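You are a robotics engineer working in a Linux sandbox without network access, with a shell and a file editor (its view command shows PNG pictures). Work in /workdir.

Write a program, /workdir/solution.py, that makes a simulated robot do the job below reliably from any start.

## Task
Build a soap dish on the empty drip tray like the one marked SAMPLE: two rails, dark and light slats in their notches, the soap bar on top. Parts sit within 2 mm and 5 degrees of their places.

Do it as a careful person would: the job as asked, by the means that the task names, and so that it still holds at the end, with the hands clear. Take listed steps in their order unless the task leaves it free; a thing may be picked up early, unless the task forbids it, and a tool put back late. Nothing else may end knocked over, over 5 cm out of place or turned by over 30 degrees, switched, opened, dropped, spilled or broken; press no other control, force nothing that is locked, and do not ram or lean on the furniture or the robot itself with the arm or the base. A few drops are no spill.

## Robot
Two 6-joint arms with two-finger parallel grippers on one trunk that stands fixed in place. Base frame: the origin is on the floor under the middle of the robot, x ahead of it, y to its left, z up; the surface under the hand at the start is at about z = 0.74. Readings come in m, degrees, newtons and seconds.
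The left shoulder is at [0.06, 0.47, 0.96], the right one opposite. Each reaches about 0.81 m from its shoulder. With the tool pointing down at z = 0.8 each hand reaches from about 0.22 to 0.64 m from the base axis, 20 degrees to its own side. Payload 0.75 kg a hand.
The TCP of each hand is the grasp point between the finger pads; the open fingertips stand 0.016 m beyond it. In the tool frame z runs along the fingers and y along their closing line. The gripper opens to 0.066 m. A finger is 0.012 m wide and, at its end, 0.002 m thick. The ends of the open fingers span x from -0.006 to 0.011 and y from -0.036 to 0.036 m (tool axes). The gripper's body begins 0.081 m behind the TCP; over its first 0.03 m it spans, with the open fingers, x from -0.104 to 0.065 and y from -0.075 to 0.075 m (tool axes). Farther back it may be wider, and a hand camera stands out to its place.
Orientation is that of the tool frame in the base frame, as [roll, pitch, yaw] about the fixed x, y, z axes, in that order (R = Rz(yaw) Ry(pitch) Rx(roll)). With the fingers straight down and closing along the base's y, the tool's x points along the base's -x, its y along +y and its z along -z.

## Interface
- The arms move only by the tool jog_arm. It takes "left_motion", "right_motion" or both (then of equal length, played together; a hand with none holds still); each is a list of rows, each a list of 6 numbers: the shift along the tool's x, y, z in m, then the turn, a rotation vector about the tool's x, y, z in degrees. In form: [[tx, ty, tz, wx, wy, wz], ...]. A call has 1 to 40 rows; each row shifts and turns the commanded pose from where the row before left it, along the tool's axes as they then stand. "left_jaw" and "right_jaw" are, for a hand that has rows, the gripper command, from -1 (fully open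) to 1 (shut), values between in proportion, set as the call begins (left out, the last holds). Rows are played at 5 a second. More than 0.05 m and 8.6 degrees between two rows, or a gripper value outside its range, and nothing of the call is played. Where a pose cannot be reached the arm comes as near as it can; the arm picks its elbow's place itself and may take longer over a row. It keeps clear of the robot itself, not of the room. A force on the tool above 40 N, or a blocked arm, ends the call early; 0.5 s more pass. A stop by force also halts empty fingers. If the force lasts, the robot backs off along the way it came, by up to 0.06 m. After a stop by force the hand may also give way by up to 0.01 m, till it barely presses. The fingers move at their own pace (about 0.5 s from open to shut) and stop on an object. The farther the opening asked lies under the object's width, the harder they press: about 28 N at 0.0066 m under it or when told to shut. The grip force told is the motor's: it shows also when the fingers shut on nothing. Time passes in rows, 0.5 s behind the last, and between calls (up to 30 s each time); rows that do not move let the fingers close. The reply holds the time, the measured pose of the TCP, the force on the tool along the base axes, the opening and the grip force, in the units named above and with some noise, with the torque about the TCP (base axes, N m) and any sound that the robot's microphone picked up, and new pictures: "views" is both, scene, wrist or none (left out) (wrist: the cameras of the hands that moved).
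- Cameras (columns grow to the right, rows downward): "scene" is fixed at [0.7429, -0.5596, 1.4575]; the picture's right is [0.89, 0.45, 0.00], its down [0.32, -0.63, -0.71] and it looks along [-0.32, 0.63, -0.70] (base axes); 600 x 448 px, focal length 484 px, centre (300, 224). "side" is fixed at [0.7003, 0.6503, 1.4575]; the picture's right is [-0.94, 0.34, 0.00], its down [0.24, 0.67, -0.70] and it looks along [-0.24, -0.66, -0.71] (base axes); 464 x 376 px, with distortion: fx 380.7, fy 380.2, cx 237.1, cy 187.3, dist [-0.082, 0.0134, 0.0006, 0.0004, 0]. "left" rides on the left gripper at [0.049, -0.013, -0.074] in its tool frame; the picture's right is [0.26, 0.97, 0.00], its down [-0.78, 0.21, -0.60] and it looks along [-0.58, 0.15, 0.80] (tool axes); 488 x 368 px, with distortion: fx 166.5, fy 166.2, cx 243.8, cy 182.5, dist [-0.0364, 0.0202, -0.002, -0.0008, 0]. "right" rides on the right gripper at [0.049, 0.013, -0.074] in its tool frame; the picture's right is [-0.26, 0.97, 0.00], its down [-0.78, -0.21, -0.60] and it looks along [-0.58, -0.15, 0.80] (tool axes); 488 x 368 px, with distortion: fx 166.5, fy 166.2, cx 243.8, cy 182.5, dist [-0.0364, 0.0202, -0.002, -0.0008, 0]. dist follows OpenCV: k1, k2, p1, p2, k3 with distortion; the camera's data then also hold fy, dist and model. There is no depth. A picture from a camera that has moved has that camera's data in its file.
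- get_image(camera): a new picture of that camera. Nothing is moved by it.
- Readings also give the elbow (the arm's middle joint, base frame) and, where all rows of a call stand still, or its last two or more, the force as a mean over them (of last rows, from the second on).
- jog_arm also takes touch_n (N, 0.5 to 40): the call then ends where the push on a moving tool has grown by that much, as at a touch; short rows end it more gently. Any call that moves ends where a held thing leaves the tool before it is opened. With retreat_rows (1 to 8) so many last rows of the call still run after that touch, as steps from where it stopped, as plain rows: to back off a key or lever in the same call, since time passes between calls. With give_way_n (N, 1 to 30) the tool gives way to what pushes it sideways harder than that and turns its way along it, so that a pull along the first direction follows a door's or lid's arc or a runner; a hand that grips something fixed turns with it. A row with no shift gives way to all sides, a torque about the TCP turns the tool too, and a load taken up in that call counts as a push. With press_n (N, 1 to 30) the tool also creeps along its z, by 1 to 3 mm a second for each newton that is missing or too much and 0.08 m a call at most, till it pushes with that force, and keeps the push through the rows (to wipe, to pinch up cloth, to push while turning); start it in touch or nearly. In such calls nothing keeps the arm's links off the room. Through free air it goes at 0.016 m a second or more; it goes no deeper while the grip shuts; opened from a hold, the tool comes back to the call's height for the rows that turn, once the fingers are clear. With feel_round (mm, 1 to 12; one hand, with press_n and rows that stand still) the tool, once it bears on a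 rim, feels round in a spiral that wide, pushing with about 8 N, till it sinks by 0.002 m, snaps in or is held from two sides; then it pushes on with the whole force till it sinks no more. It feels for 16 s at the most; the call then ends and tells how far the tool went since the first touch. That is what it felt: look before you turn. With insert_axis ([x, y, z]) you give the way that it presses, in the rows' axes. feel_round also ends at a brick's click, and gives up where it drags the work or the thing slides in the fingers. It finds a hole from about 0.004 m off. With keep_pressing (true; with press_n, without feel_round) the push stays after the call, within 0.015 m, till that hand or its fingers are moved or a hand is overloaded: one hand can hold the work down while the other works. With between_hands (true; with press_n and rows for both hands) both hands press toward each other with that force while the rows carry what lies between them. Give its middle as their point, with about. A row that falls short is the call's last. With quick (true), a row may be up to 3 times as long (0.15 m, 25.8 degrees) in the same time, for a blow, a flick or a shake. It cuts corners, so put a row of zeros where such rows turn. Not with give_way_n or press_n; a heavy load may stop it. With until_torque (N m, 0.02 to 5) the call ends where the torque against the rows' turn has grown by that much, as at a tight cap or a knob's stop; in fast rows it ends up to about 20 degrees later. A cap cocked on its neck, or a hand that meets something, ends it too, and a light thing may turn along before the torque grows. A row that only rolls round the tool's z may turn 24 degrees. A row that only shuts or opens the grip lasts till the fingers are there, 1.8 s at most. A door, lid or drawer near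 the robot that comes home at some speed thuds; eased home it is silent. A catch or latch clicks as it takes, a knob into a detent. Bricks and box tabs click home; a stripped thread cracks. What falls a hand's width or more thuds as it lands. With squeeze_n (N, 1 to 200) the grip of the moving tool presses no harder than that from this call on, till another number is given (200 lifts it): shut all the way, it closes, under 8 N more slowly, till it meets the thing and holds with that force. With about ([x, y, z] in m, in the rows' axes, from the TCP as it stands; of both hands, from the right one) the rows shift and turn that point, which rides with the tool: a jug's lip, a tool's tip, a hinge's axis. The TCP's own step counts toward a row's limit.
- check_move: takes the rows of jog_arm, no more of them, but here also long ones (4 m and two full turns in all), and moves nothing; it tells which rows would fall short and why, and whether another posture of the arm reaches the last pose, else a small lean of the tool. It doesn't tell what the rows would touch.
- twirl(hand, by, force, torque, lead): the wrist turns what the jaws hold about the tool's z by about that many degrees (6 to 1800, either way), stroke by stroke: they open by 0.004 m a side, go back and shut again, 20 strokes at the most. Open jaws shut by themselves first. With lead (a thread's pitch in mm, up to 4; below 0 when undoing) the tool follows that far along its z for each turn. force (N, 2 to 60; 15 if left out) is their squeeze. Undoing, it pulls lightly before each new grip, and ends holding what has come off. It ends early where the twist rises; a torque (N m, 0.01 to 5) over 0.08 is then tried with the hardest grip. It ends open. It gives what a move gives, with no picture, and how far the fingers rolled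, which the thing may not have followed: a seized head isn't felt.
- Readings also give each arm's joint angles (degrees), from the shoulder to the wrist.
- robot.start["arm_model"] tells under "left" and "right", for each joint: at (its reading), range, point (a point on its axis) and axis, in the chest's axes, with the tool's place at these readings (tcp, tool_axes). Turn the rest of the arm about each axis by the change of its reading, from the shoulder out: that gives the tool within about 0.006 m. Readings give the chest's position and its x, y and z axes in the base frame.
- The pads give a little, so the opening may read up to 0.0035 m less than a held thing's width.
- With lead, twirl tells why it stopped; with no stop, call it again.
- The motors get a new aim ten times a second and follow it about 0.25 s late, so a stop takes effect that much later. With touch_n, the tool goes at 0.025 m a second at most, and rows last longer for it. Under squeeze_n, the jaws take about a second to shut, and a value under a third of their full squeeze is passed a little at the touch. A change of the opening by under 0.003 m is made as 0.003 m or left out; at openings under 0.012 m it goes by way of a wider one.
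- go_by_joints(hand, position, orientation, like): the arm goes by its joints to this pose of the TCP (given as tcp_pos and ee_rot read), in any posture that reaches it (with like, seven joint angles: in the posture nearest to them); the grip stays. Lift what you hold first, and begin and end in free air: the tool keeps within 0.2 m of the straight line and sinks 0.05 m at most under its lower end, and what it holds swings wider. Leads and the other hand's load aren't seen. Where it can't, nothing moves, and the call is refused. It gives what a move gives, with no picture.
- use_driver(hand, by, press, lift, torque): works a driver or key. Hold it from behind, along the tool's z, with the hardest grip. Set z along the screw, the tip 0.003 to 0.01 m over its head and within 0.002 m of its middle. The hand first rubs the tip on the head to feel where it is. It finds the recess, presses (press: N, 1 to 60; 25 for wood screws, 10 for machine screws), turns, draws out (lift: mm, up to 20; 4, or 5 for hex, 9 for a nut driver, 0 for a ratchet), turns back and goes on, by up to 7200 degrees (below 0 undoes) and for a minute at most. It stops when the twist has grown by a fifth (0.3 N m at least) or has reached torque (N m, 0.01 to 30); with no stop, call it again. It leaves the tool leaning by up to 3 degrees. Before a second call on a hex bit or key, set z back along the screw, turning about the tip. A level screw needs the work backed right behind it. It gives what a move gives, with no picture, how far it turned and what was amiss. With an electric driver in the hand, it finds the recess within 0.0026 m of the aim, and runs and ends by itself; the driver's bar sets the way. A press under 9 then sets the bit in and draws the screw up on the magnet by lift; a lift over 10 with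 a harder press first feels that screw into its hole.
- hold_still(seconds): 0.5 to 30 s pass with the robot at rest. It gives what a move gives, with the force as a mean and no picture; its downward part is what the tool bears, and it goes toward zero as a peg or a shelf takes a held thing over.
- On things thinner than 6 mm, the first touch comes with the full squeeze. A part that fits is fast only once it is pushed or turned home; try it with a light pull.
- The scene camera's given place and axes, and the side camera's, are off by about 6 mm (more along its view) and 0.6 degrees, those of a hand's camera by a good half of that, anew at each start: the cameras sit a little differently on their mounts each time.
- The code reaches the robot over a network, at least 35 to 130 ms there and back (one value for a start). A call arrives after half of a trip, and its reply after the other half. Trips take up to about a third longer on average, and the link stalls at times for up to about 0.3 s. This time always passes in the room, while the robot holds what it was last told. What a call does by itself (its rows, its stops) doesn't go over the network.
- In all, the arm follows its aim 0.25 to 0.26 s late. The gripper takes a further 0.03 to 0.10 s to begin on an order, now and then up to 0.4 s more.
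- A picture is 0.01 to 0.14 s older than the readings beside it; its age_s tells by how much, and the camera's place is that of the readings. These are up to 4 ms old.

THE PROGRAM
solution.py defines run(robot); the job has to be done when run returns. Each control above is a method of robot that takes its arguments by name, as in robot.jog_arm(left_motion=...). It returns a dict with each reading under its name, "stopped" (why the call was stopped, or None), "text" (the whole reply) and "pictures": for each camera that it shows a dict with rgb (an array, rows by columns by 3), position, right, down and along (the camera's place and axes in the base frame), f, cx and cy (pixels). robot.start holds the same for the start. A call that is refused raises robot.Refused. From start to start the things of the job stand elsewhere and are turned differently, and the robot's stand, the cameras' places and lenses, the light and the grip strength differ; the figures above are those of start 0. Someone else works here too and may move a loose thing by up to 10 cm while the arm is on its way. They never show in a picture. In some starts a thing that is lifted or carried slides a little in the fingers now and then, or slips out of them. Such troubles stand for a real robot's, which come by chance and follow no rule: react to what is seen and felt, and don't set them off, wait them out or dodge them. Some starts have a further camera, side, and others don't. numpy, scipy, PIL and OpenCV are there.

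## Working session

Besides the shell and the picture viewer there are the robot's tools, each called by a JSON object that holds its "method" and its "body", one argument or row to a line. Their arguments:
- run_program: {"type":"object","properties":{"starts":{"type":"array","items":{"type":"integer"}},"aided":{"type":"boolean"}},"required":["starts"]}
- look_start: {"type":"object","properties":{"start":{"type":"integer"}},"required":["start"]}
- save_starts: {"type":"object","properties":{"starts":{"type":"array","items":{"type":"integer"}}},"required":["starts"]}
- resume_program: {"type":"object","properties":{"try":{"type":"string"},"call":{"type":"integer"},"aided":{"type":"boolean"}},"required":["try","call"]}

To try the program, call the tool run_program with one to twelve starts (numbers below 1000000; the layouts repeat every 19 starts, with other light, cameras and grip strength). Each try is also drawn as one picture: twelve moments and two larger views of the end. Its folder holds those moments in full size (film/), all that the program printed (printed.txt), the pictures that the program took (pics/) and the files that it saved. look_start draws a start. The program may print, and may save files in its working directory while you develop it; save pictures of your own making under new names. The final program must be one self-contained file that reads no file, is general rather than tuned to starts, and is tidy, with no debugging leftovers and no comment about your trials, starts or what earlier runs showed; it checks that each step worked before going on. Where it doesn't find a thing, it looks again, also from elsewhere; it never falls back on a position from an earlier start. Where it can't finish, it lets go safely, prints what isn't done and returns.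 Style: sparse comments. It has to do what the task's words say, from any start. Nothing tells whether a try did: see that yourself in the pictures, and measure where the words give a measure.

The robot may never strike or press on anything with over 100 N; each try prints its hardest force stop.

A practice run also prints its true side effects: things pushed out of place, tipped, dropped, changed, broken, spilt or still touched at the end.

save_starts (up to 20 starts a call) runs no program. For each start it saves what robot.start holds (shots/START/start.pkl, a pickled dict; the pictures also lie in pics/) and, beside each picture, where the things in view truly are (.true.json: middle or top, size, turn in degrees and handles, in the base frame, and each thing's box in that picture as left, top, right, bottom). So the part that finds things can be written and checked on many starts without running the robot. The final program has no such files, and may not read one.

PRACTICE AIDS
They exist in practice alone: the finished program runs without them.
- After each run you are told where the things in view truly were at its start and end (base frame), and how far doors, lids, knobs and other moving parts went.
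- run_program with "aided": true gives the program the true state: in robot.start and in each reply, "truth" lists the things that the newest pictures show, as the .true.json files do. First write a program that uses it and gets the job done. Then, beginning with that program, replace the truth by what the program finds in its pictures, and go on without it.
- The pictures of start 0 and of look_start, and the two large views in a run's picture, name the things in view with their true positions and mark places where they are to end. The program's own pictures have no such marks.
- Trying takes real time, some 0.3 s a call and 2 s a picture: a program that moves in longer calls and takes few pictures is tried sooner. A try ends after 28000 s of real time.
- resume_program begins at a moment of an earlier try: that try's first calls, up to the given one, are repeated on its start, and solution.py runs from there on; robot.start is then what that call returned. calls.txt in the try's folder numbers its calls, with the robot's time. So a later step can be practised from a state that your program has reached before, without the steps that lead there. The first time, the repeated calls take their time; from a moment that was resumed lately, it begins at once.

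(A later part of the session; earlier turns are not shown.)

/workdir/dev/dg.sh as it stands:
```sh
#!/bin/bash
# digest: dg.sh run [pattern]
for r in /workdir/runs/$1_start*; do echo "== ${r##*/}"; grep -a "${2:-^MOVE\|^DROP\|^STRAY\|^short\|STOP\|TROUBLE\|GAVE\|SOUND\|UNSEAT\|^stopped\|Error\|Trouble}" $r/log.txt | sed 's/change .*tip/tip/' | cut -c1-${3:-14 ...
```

{"method": "run_program", "body": {
  "starts": [73,74,104,123,206,307,408,509,610,711,812,913],
  "aided": true
}}

```text
start 73: the program ran to its end; ended at 760 s after 286 calls; force stops 0; side effects: none; picture: runs/035_start73/film.png
truly, at the start (base frame, m): notched rail middle [0.455, -0.264, 0.75], turned 128.0 degrees; notched rail middle [0.627, -0.22, 0.75], turned -165.0 degrees; dark slat middle [0.396, -0.155, 0.749], turned -44.0 degrees; light slat middle [0.478, 0.093, 0.749], turned 108.0 degrees; dark slat middle [0.383, 0.048, 0.749], turned 136.0 degrees; light slat middle [0.495, -0.078, 0.749], turned -93.0 degrees; dark slat middle [0.578, 0.14, 0.749], turned 175.0 degrees; spearmint soap bar middle [0.435, -0.063, 0.752], turned -91.0 degrees; rosemary scent bottle middle [0.448, -0.405, 0.788], turned -87.0 degrees; spearmint scent bottle middle [0.538, -0.385, 0.788], turned -86.0 degrees; drip tray middle [0.588, -0.07, 0.748], turned -90.0 degrees; eucalyptus scent bottle middle [0.633, -0.415, 0.788], turned -96.0 degrees
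truly, at the end (base frame, m): notched rail middle [0.616, -0.07, 0.758], turned -90.0 degrees; notched rail middle [0.562, -0.07, 0.758], turned -90.0 degrees; dark slat middle [0.59, -0.07, 0.767], turned 180.0 degrees; light slat middle [0.59, -0.044, 0.767], turned 180.0 degrees; dark slat middle [0.59, -0.121, 0.767], turned 0.0 degrees; light slat middle [0.59, -0.095, 0.767], turned 180.0 degrees; dark slat middle [0.589, -0.018, 0.767], turned 180.0 degrees; spearmint soap bar middle [0.589, -0.069, 0.788], turned -90.0 degrees; rosemary scent bottle middle [0.448, -0.405, 0.788], turned -87.0 degrees; spearmint scent bottle middle [0.538, -0.385, 0.788], turned -86.0 degrees; eucalyptus scent bottle middle [0.633, -0.415, 0.788], turned -96.0 degrees
seated 8 t 760.1

start 74: the program ran to its end; ended at 805 s after 308 calls; force stops 0; side effects: none; picture: runs/035_start74/film.png
truly, at the start (base frame, m): notched rail middle [0.401, -0.265, 0.75], turned -2.0 degrees; notched rail middle [0.542, -0.212, 0.75], turned -121.0 degrees; dark slat middle [0.484, 0.084, 0.749], turned -172.0 degrees; light slat middle [0.446, 0.014, 0.749], turned 75.0 degrees; dark slat middle [0.368, -0.082, 0.749], turned -3.0 degrees; light slat middle [0.436, -0.136, 0.749], turned 18.0 degrees; dark slat middle [0.374, 0.153, 0.749], turned -25.0 degrees; spearmint soap bar middle [0.559, 0.186, 0.752], turned -71.0 degrees; rosemary scent bottle middle [0.448, -0.355, 0.788], turned -87.0 degrees; spearmint scent bottle middle [0.538, -0.335, 0.788], turned -86.0 degrees; drip tray middle [0.588, -0.02, 0.748], turned -90.0 degrees
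truly, at the end (base frame, m): notched rail middle [0.562, -0.021, 0.758], turned 90.0 degrees; notched rail middle [0.616, -0.021, 0.758], turned 90.0 degrees; dark slat middle [0.59, -0.073, 0.767], turned 180.0 degrees; light slat middle [0.59, -0.047, 0.767], turned 0.0 degrees; dark slat middle [0.59, -0.021, 0.767], turned -180.0 degrees; light slat middle [0.59, 0.005, 0.767], turned 0.0 degrees; dark slat middle [0.59, 0.031, 0.767], turned -180.0 degrees; spearmint soap bar middle [0.589, -0.02, 0.788], turned -90.0 degrees; rosemary scent bottle middle [0.448, -0.355, 0.788], turned -87.0 degrees; spearmint scent bottle middle [0.538, -0.335, 0.788], turned -86.0 degrees; eucalyptus scent bottle middle [0.633, -0.365, 0.788], turned -96.0 degrees
seated 8 t 804.7

start 104: the program ran to its end; ended at 866 s after 341 calls; force stops 0; side effects: none; picture: runs/035_start104/film.png
truly, at the start (base frame, m): notched rail middle [0.383, -0.133, 0.75], turned 18.0 degrees; notched rail middle [0.514, 0.003, 0.75], turned 93.0 degrees; dark slat middle [0.376, 0.299, 0.749], turned 141.0 degrees; light slat middle [0.512, 0.156, 0.749], turned -122.0 degrees; dark slat middle [0.377, 0.203, 0.749], turned -93.0 degrees; light slat middle [0.497, 0.264, 0.749], turned 37.0 degrees; dark slat middle [0.347, -0.007, 0.749], turned -2.0 degrees; spearmint soap bar middle [0.685, 0.319, 0.752], turned -104.0 degrees; rosemary scent bottle middle [0.498, -0.255, 0.788], turned -87.0 degrees; spearmint scent bottle middle [0.588, -0.235, 0.788], turned -86.0 degrees
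truly, at the end (base frame, m): notched rail middle [0.665, 0.08, 0.758], turned -91.0 degrees; notched rail middle [0.611, 0.081, 0.758], turned 89.0 degrees; dark slat middle [0.639, 0.132, 0.767], turned -1.0 degrees; light slat middle [0.638, 0.054, 0.767], turned 179.0 degrees; dark slat middle [0.638, 0.08, 0.767], turned 179.0 degrees; light slat middle [0.638, 0.106, 0.767], turned -1.0 degrees; dark slat middle [0.637, 0.028, 0.767], turned -1.0 degrees; spearmint soap bar middle [0.639, 0.081, 0.788], turned -90.0 degrees; rosemary scent bottle middle [0.498, -0.255, 0.788], turned -87.0 degrees; spearmint scent bottle middle [0.588, -0.235, 0.788], turned -86.0 degrees
seated 8 t 865.6

start 123: the program ran to its end; ended at 866 s after 348 calls; force stops 0; side effects: none; picture: runs/035_start123/film.png
truly, at the start (base frame, m): notched rail middle [0.383, -0.133, 0.75], turned 18.0 degrees; notched rail middle [0.514, 0.003, 0.75], turned 93.0 degrees; dark slat middle [0.376, 0.3, 0.749], turned 141.0 degrees; light slat middle [0.512, 0.156, 0.749], turned -122.0 degrees; dark slat middle [0.377, 0.203, 0.749], turned -93.0 degrees; light slat middle [0.497, 0.264, 0.749], turned 37.0 degrees; dark slat middle [0.347, -0.006, 0.749], turned -2.0 degrees; spearmint soap bar middle [0.684, 0.32, 0.752], turned -104.0 degrees; rosemary scent bottle middle [0.498, -0.255, 0.788], turned -87.0 degrees; spearmint scent bottle middle [0.588, -0.235, 0.788], turned -86.0 degrees; drip tray middle [0.638, 0.08, 0.748], turned -90.0 degrees; eucalyptus scent bottle middle [0.683, -0.265, 0.788], turned -96.0 degrees
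truly, at the end (base frame, m): notched rail middle [0.665, 0.08, 0.758], turned -90.0 degrees; notched rail middle [0.611, 0.082, 0.758], turned 89.0 degrees; dark slat middle [0.639, 0.133, 0.767], turned -1.0 degrees; light slat middle [0.638, 0.055, 0.767], turned 178.0 degrees; dark slat middle [0.638, 0.081, 0.767], turned 179.0 degrees; light slat middle [0.639, 0.107, 0.767], turned -1.0 degrees; dark slat middle [0.638, 0.029, 0.767], turned -1.0 degrees; spearmint soap bar middle [0.638, 0.081, 0.788], turned 90.0 degrees; rosemary scent bottle middle [0.498, -0.255, 0.788], turned -87.0 degrees; spearmint scent bottle middle [0.588, -0.235, 0.788], turned -86.0 degrees
seated 8 t 866.0

start 206: the program ran to its end; ended at 759 s after 287 calls; force stops 0; side effects: none; picture: runs/035_start206/film.png
truly, at the start (base frame, m): notched rail middle [0.455, -0.264, 0.75], turned 128.0 degrees; notched rail middle [0.627, -0.22, 0.75], turned -165.0 degrees; dark slat middle [0.396, -0.155, 0.749], turned -44.0 degrees; light slat middle [0.478, 0.093, 0.749], turned 108.0 degrees; dark slat middle [0.383, 0.048, 0.749], turned 136.0 degrees; light slat middle [0.495, -0.078, 0.749], turned -93.0 degrees; dark slat middle [0.578, 0.14, 0.749], turned 175.0 degrees; spearmint soap bar middle [0.435, -0.063, 0.752], turned -91.0 degrees; rosemary scent bottle middle [0.448, -0.405, 0.788], turned -87.0 degrees; spearmint scent bottle middle [0.538, -0.385, 0.788], turned -86.0 degrees; eucalyptus scent bottle middle [0.633, -0.415, 0.788], turned -96.0 degrees; drip tray middle [0.588, -0.07, 0.748], turned -90.0 degrees
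truly, at the end (base frame, m): notched rail middle [0.562, -0.069, 0.758], turned -90.0 degrees; notched rail middle [0.616, -0.069, 0.758], turned -90.0 degrees; dark slat middle [0.589, -0.069, 0.767], turned 180.0 degrees; light slat middle [0.589, -0.043, 0.767], turned 180.0 degrees; dark slat middle [0.589, -0.121, 0.767], turned 0.0 degrees; light slat middle [0.589, -0.095, 0.767], turned 180.0 degrees; dark slat middle [0.589, -0.017, 0.767], turned 180.0 degrees; spearmint soap bar middle [0.589, -0.068, 0.788], turned -90.0 degrees; rosemary scent bottle middle [0.448, -0.405, 0.788], turned -87.0 degrees; spearmint scent bottle middle [0.538, -0.385, 0.788], turned -86.0 degrees; eucalyptus scent bottle middle [0.633, -0.415, 0.788], turned -96.0 degrees
seated 8 t 759.2

start 307: the program ran to its end; ended at 700 s after 269 calls; force stops 0; side effects: none; picture: runs/035_start307/film.png
truly, at the start (base frame, m): notched rail middle [0.456, -0.133, 0.75], turned -57.0 degrees; notched rail middle [0.369, -0.101, 0.75], turned -96.0 degrees; dark slat middle [0.329, 0.183, 0.749], turned 93.0 degrees; light slat middle [0.694, 0.216, 0.749], turned -126.0 degrees; dark slat middle [0.431, 0.083, 0.749], turned -111.0 degrees; light slat middle [0.579, -0.199, 0.749], turned -52.0 degrees; dark slat middle [0.304, 0.009, 0.749], turned -39.0 degrees; spearmint soap bar middle [0.555, 0.251, 0.752], turned 152.0 degrees; rosemary scent bottle middle [0.448, -0.305, 0.788], turned -87.0 degrees; spearmint scent bottle middle [0.538, -0.285, 0.788], turned -86.0 degrees; drip tray middle [0.588, 0.03, 0.748], turned -90.0 degrees; eucalyptus scent bottle middle [0.633, -0.315, 0.788], turned -96.0 degrees
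truly, at the end (base frame, m): notched rail middle [0.615, 0.029, 0.758], turned -90.0 degrees; notched rail middle [0.561, 0.029, 0.758], turned -90.0 degrees; dark slat middle [0.588, 0.08, 0.767], turned 0.0 degrees; light slat middle [0.588, 0.055, 0.767], turned -180.0 degrees; dark slat middle [0.588, 0.029, 0.767], turned 0.0 degrees; light slat middle [0.587, 0.003, 0.767], turned 0.0 degrees; dark slat middle [0.588, -0.023, 0.767], turned 180.0 degrees; spearmint soap bar middle [0.588, 0.029, 0.788], turned 90.0 degrees; rosemary scent bottle middle [0.448, -0.305, 0.788], turned -87.0 degrees; spearmint scent bottle middle [0.538, -0.285, 0.788], turned -86.0 degrees; eucalyptus scent bottle middle [0.633, -0.315, 0.788], turned -96.0 degrees
seated 8 t 700.3

start 408: the program ran to its end; ended at 918 s after 371 calls; force stops 0; side effects: none; picture: runs/035_start408/film.png
truly, at the start (base frame, m): notched rail middle [0.383, -0.133, 0.75], turned 18.0 degrees; notched rail middle [0.514, 0.003, 0.75], turned 93.0 degrees; dark slat middle [0.376, 0.299, 0.749], turned 141.0 degrees; light slat middle [0.512, 0.156, 0.749], turned -122.0 degrees; dark slat middle [0.377, 0.203, 0.749], turned -93.0 degrees; light slat middle [0.497, 0.264, 0.749], turned 37.0 degrees; dark slat middle [0.347, -0.007, 0.749], turned -2.0 degrees; spearmint soap bar middle [0.685, 0.319, 0.752], turned -104.0 degrees; rosemary scent bottle middle [0.498, -0.255, 0.788], turned -87.0 degrees; spearmint scent bottle middle [0.588, -0.235, 0.788], turned -86.0 degrees; drip tray middle [0.638, 0.08, 0.748], turned -90.0 degrees; eucalyptus scent bottle middle [0.683, -0.265, 0.788], turned -96.0 degrees
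truly, at the end (base frame, m): notched rail middle [0.666, 0.081, 0.758], turned -90.0 degrees; notched rail middle [0.612, 0.081, 0.758], turned 90.0 degrees; dark slat middle [0.639, 0.133, 0.767], turned -1.0 degrees; light slat middle [0.638, 0.055, 0.767], turned 179.0 degrees; dark slat middle [0.639, 0.081, 0.767], turned 179.0 degrees; light slat middle [0.639, 0.107, 0.767], turned -1.0 degrees; dark slat middle [0.639, 0.029, 0.767], turned 180.0 degrees; spearmint soap bar middle [0.639, 0.081, 0.788], turned 90.0 degrees; rosemary scent bottle middle [0.498, -0.255, 0.788], turned -87.0 degrees; spearmint scent bottle middle [0.588, -0.235, 0.788], turned -86.0 degrees
seated 8 t 918.0

start 509: the program ran to its end; ended at 735 s after 286 calls; force stops 0; side effects: none; picture: runs/035_start509/film.png
truly, at the start (base frame, m): notched rail middle [0.418, 0.028, 0.75], turned -103.0 degrees; notched rail middle [0.344, -0.197, 0.75], turned -150.0 degrees; dark slat middle [0.464, -0.187, 0.749], turned 85.0 degrees; light slat middle [0.308, 0.042, 0.749], turned -122.0 degrees; dark slat middle [0.339, 0.177, 0.749], turned -87.0 degrees; light slat middle [0.436, -0.101, 0.749], turned -172.0 degrees; dark slat middle [0.438, 0.216, 0.749], turned 12.0 degrees; spearmint soap bar middle [0.521, 0.11, 0.752], turned -135.0 degrees; drip tray middle [0.588, -0.07, 0.748], turned -90.0 degrees; rosemary scent bottle middle [0.448, -0.405, 0.788], turned -87.0 degrees; spearmint scent bottle middle [0.538, -0.385, 0.788], turned -86.0 degrees; eucalyptus scent bottle middle [0.633, -0.415, 0.788], turned -96.0 degrees; sample soap dish middle [0.776, -0.094, 0.786], turned -78.0 degrees
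truly, at the end (base frame, m): notched rail middle [0.615, -0.07, 0.758], turned -90.0 degrees; notched rail middle [0.561, -0.07, 0.758], turned 90.0 degrees; dark slat middle [0.588, -0.07, 0.767], turned 180.0 degrees; light slat middle [0.588, -0.043, 0.767], turned -180.0 degrees; dark slat middle [0.588, -0.122, 0.767], turned -180.0 degrees; light slat middle [0.588, -0.095, 0.767], turned 180.0 degrees; dark slat middle [0.589, -0.018, 0.767], turned 0.0 degrees; spearmint soap bar middle [0.588, -0.069, 0.788], turned 90.0 degrees; rosemary scent bottle middle [0.448, -0.405, 0.788], turned -87.0 degrees; spearmint scent bottle middle [0.538, -0.385, 0.788], turned -86.0 degrees; eucalyptus scent bottle middle [0.633, -0.415, 0.788], turned -96.0 degrees
seated 8 t 735.1

start 610: the program ran to its end; ended at 893 s after 353 calls; force stops 0; side effects: none; picture: runs/035_start610/film.png
truly, at the start (base frame, m): notched rail middle [0.323, -0.141, 0.75], turned -171.0 degrees; notched rail middle [0.412, -0.275, 0.75], turned 36.0 degrees; dark slat middle [0.379, 0.148, 0.749], turned -60.0 degrees; light slat middle [0.732, 0.199, 0.749], turned -61.0 degrees; dark slat middle [0.349, 0.036, 0.749], turned -80.0 degrees; light slat middle [0.651, 0.166, 0.749], turned -115.0 degrees; dark slat middle [0.404, 0.25, 0.749], turned -25.0 degrees; spearmint soap bar middle [0.475, 0.142, 0.752], turned -13.0 degrees; rosemary scent bottle middle [0.448, -0.355, 0.788], turned -87.0 degrees; drip tray middle [0.588, -0.02, 0.748], turned -90.0 degrees; spearmint scent bottle middle [0.538, -0.335, 0.788], turned -86.0 degrees; eucalyptus scent bottle middle [0.633, -0.365, 0.788], turned -96.0 degrees
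truly, at the end (base frame, m): notched rail middle [0.616, -0.02, 0.758], turned 90.0 degrees; notched rail middle [0.562, -0.02, 0.758], turned -90.0 degrees; dark slat middle [0.59, -0.072, 0.767], turned 0.0 degrees; light slat middle [0.589, 0.006, 0.767], turned 0.0 degrees; dark slat middle [0.59, -0.02, 0.767], turned 180.0 degrees; light slat middle [0.59, -0.046, 0.767], turned 0.0 degrees; dark slat middle [0.59, 0.032, 0.767], turned -180.0 degrees; spearmint soap bar middle [0.589, -0.02, 0.788], turned 90.0 degrees; rosemary scent bottle middle [0.448, -0.355, 0.788], turned -87.0 degrees; spearmint scent bottle middle [0.538, -0.335, 0.788], turned -86.0 degrees; eucalyptus scent bottle middle [0.633, -0.365, 0.788], turned -96.0 degrees
seated 8 t 893.4

start 711: the program ran to its end; ended at 880 s after 348 calls; force stops 1, the hardest at 40 N; side effects: none; picture: runs/035_start711/film.png
truly, at the start (base frame, m): notched rail middle [0.368, -0.207, 0.75], turned -114.0 degrees; notched rail middle [0.497, -0.228, 0.75], turned 176.0 degrees; dark slat middle [0.388, -0.07, 0.749], turned -180.0 degrees; light slat middle [0.541, 0.248, 0.749], turned -135.0 degrees; dark slat middle [0.447, 0.004, 0.749], turned 127.0 degrees; light slat middle [0.334, 0.134, 0.749], turned -2.0 degrees; dark slat middle [0.466, 0.153, 0.749], turned 102.0 degrees; spearmint soap bar middle [0.576, 0.131, 0.752], turned -155.0 degrees; rosemary scent bottle middle [0.448, -0.355, 0.788], turned -87.0 degrees; spearmint scent bottle middle [0.538, -0.335, 0.788], turned -86.0 degrees; eucalyptus scent bottle middle [0.633, -0.365, 0.788], turned -96.0 degrees; drip tray middle [0.588, -0.02, 0.748], turned -90.0 degrees
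truly, at the end (base frame, m): notched rail middle [0.615, -0.02, 0.758], turned 90.0 degrees; notched rail middle [0.561, -0.019, 0.758], turned -90.0 degrees; dark slat middle [0.588, -0.02, 0.767], turned -180.0 degrees; light slat middle [0.588, -0.045, 0.767], turned 180.0 degrees; dark slat middle [0.588, -0.071, 0.767], turned 0.0 degrees; light slat middle [0.588, 0.006, 0.767], turned 180.0 degrees; dark slat middle [0.589, 0.032, 0.767], turned 180.0 degrees; spearmint soap bar middle [0.587, -0.02, 0.788], turned -90.0 degrees; rosemary scent bottle middle [0.448, -0.355, 0.788], turned -87.0 degrees; spearmint scent bottle middle [0.538, -0.335, 0.788], turned -86.0 degrees; eucalyptus scent bottle middle [0.633, -0.365, 0.788], turned -96.0 degrees
seated 8 t 880.3

start 812: the program ran to its end; ended at 811 s after 310 calls; force stops 0; side effects: none; picture: runs/035_start812/film.png
truly, at the start (base frame, m): notched rail middle [0.307, -0.133, 0.75], turned 157.0 degrees; notched rail middle [0.619, -0.195, 0.75], turned -138.0 degrees; dark slat middle [0.464, 0.061, 0.749], turned 97.0 degrees; light slat middle [0.293, 0.056, 0.749], turned -84.0 degrees; dark slat middle [0.399, 0.197, 0.749], turned 97.0 degrees; light slat middle [0.504, 0.104, 0.749], turned 79.0 degrees; dark slat middle [0.474, -0.083, 0.749], turned 120.0 degrees; spearmint soap bar middle [0.628, 0.152, 0.752], turned 11.0 degrees; rosemary scent bottle middle [0.448, -0.355, 0.788], turned -87.0 degrees; spearmint scent bottle middle [0.538, -0.335, 0.788], turned -86.0 degrees; drip tray middle [0.588, -0.02, 0.748], turned -90.0 degrees; eucalyptus scent bottle middle [0.633, -0.365, 0.788], turned -96.0 degrees
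truly, at the end (base frame, m): notched rail middle [0.562, -0.018, 0.758], turned 90.0 degrees; notched rail middle [0.616, -0.018, 0.758], turned -90.0 degrees; dark slat middle [0.59, -0.07, 0.767], turned 0.0 degrees; light slat middle [0.59, -0.044, 0.767], turned 180.0 degrees; dark slat middle [0.589, 0.034, 0.767], turned 0.0 degrees; light slat middle [0.589, 0.008, 0.767], turned 180.0 degrees; dark slat middle [0.59, -0.018, 0.767], turned 0.0 degrees; spearmint soap bar middle [0.59, -0.019, 0.788], turned 90.0 degrees; rosemary scent bottle middle [0.448, -0.355, 0.788], turned -87.0 degrees; spearmint scent bottle middle [0.538, -0.335, 0.788], turned -86.0 degrees; eucalyptus scent bottle middle [0.633, -0.365, 0.788], turned -96.0 degrees
seated 8 t 811.2

start 913: the program ran to its end; ended at 815 s after 311 calls; force stops 0; side effects: none; picture: runs/035_start913/film.png
truly, at the start (base frame, m): notched rail middle [0.319, 0.049, 0.75], turned 111.0 degrees; notched rail middle [0.595, -0.181, 0.75], turned -172.0 degrees; dark slat middle [0.351, 0.218, 0.749], turned -147.0 degrees; light slat middle [0.443, 0.03, 0.749], turned -122.0 degrees; dark slat middle [0.588, 0.162, 0.749], turned -107.0 degrees; light slat middle [0.459, 0.203, 0.749], turned 128.0 degrees; dark slat middle [0.368, -0.198, 0.749], turned -75.0 degrees; spearmint soap bar middle [0.416, -0.097, 0.752], turned 15.0 degrees; drip tray middle [0.588, -0.02, 0.748], turned -90.0 degrees; rosemary scent bottle middle [0.448, -0.355, 0.788], turned -87.0 degrees; spearmint scent bottle middle [0.538, -0.335, 0.788], turned -86.0 degrees
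truly, at the end (base frame, m): notched rail middle [0.616, -0.02, 0.758], turned 90.0 degrees; notched rail middle [0.562, -0.02, 0.758], turned -90.0 degrees; dark slat middle [0.589, 0.032, 0.767], turned 0.0 degrees; light slat middle [0.589, 0.006, 0.767], turned 0.0 degrees; dark slat middle [0.589, -0.071, 0.767], turned 0.0 degrees; light slat middle [0.589, -0.046, 0.767], turned -180.0 degrees; dark slat middle [0.589, -0.02, 0.767], turned -180.0 degrees; spearmint soap bar middle [0.59, -0.019, 0.788], turned 91.0 degrees; rosemary scent bottle middle [0.448, -0.355, 0.788], turned -87.0 degrees; spearmint scent bottle middle [0.538, -0.335, 0.788], turned -86.0 degrees; eucalyptus scent bottle middle [0.633, -0.365, 0.788], turned -96.0 degrees
seated 8 t 815.0
```

```bash
cd /workdir; for r in runs/03[145]_start*; do echo -n "${r##*/} "; grep -a "seat soap" $r/log.txt | tail -1 | sed 's/  seat soap //; s/ v[0-9]* / /; s/ d \[.*//'; done | column -t | cut -c1-120; dev/dg.sh 035 "STOP\|TROUBLE\|SOUND\|UNSEAT\|STRAY" 130 | uniq -c | cut -c5-
```

```text
  1 == 035_start104
  1 UNSEATED light
  1 == 035_start123
  1 == 035_start206
  1 == 035_start307
  1 == 035_start408
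  1   STOP 96 stopped in row 10 (left hand): the held thing left the tool; the commanded pose is now the measured one
  1 TROUBLE the left arm was stopped in row 10 (left hand): the held thing left the tool; the commanded pose is now the measured one
  1 == 035_start509
  1 == 035_start610
  1 == 035_start711
  1   STOP 290 stopped in row 5 (left hand): the force on the tool passed its limit at 40 N (the readings are from after the stop); th
  1 TROUBLE the left arm was stopped in row 5 (left hand): the force on the tool passed its limit at 40 N (the readings are from after
  1 == 035_start73
  1 == 035_start74
  1 == 035_start812
  1 == 035_start913
  1 TROUBLE the dark part is not where it was seenbash: column: command not found
```

```bash
cd /workdir; wc -l src/*.py; grep -a -B25 "STOP 290" runs/035_start711/log.txt | cut -c1-220
```

```text
  198 src/a_geom.py
  308 src/b_vis.py
  186 src/c_arm.py
  134 src/d_plan.py
  247 src/e_find.py
  194 src/f_world.py
  156 src/g_plan.py
  487 src/h_job.py
 1910 total
  step [-0.3 -1.1  3.4] F [-7.3 -6.6  3.4] 
  step [ 1.5 -0.3  0.5] F [-17.3 -12.9   6.4] 
  step [1.6 0.1 0.3] F [-1.3  1.8  7.8] 
  tray right agree 0.92 inn [ 0.7 -0.2 -1.   0.1  0.  -0.1] err [ 0.5  0.   0.2 -1.4 -1.4  2.2] [-5.7 -8.2  2.3] 0.46 v087
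  tray right agree 0.89 inn [-0.6 -0.7  0.5  0.3  0.2  0.1] err [ 0.6  0.   0.1 -1.4 -1.6  2.3] [-6.5 -8.5  1.6] 0.47 v088
  seat dark agree 0.89 [ 0.1 -0.1 -0.1  0.2 -0.1 -0.1] v089 TRUE [  1. -51.  19.] 0.0 tilt 0 d [-0.9 -1.1 -0.1] -0.1
MOVE 255 t674 soap [-14 151] l c2.1 a-12 l42 p0 SEAT [0 0] r10.6
  held soap agree 0.98 change [-0.   0.9 -0.8 -0.   0.  -0.4] tip [-11.7  -0.3  43.7] lean 42.2 v090 TRUE [-12. 151.   4.] -155.0 tilt 0 d [-0.4  0.8 -0.8] -0.1
  held soap agree 0.93 change [-0.5  0.   0.1  0.  -0.2 -0.1] tip [-11.6  -0.6  15.4] lean 41.8 v091 TRUE [-12. 151.   4.] -155.0 tilt 0 d [-0.4  0.6  0.1] -0.2
  down miss [-0.4 -0.6  0.9] F [-7.6  8.5  4.3] gap 65.6
  shut miss [ 0.4 -1.7  0.6] F [-9.2 11.6  4.5] gap 53.5
  held soap agree 0.91 change [ 0.6 -1.7 -0.1 -0.3 -0.2  0.2] tip [-12.9   0.   -0.2] lean 41.8 v092 TRUE [-12. 150.  32.] -154.0 tilt 0 d [0.1 0.9 0.4] -0.6
  tray left agree 0.90 inn [-1.5 -0.2  0.3  0.3  0.3 -0. ] err [-0.4  0.1  0.1 -0.3  2.9 -0.9] [-2.7 -8.7  2.9] 0.3 v093
  held soap agree 0.89 change [-1.6 -0.5 -0.2  0.5 -0.9  0.1] tip [-12.6   0.3  -0.2] lean 40.7 v094 TRUE [-1.  3. 63.] 90.0 tilt 11 d [-0.2  0.2  0.9] -0.2
  tray left agree 0.91 inn [-0.1 -0.2  0.4  0.4  0.1 -0. ] err [-0.4  0.1  0.1 -0.4  2.8 -1. ] [-3.7 -9.   2.7] 0.31 v095
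  held soap agree 0.88 change [ 0.1 -0.7 -0.7  0.2 -0.3 -0.1] tip [-12.6   0.3   0.5] lean 40.2 v096 TRUE [-2.  0. 50.] 90.0 tilt 11 d [ 0.3  0.1 -0.1] -0.3
  tray left agree 0.91 inn [-0.2 -0.2  0.4  0.2  0.1 -0.1] err [-0.4  0.1  0.1 -0.5  2.8 -1.1] [-4.2 -9.2  2.7] 0.31 v097
  held soap agree 0.92 change [-0.2 -0.4 -0.3  0.3  0.4  0. ] tip [-12.5   0.2   0.4] lean 40.5 v098 TRUE [-1.  0. 46.] 90.0 tilt 11 d [ 0.2  0.3 -0.7] -0.0
  step [-0.3 -0.4  0.8] F [ 7.  -4.6  1.3] 
  tray left agree 0.88 inn [ 0.1 -0.1 -0.5  0.3  0.1  0. ] err [-0.4  0.1  0.1 -0.5  2.8 -1.1] [-4.3 -9.3  2.8] 0.31 v099
  held soap agree 0.91 change [ 0.6 -0.3  0.9  0.2 -0.6 -0.1] tip [-12.9   0.3  -0.2] lean 39.8 v100 TRUE [ 2. -1. 57.] 90.0 tilt 11 d [ 0.3 -0.6  0.3] -0.3
  step [ 1.5  2.9 12. ] F [-24.8  15.8   4.5] 
  tray left agree 0.90 inn [-0.3  0.4 -0.2  0.2  0.1 -0.1] err [-0.5  0.1  0.1 -0.6  2.7 -1.1] [-4.4 -9.2  2.8] 0.32 v101
  held soap agree 0.96 change [-0.2  0.2  0.1  0.3  0.1  0.1] tip [-12.8   0.1   0. ] lean 39.8 v102 TRUE [ 0. -1. 50.] 90.0 tilt 11 d [ 0.1  0.  -0. ] 0.0
  step [0.9 0.4 5. ] F [-16.6  11.4   6.4] 
  STOP 290 stopped in row 5 (left hand): the force on the tool passed its limit at 40 N (the readings are from after the stop); the commanded pose is now the measured one
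```

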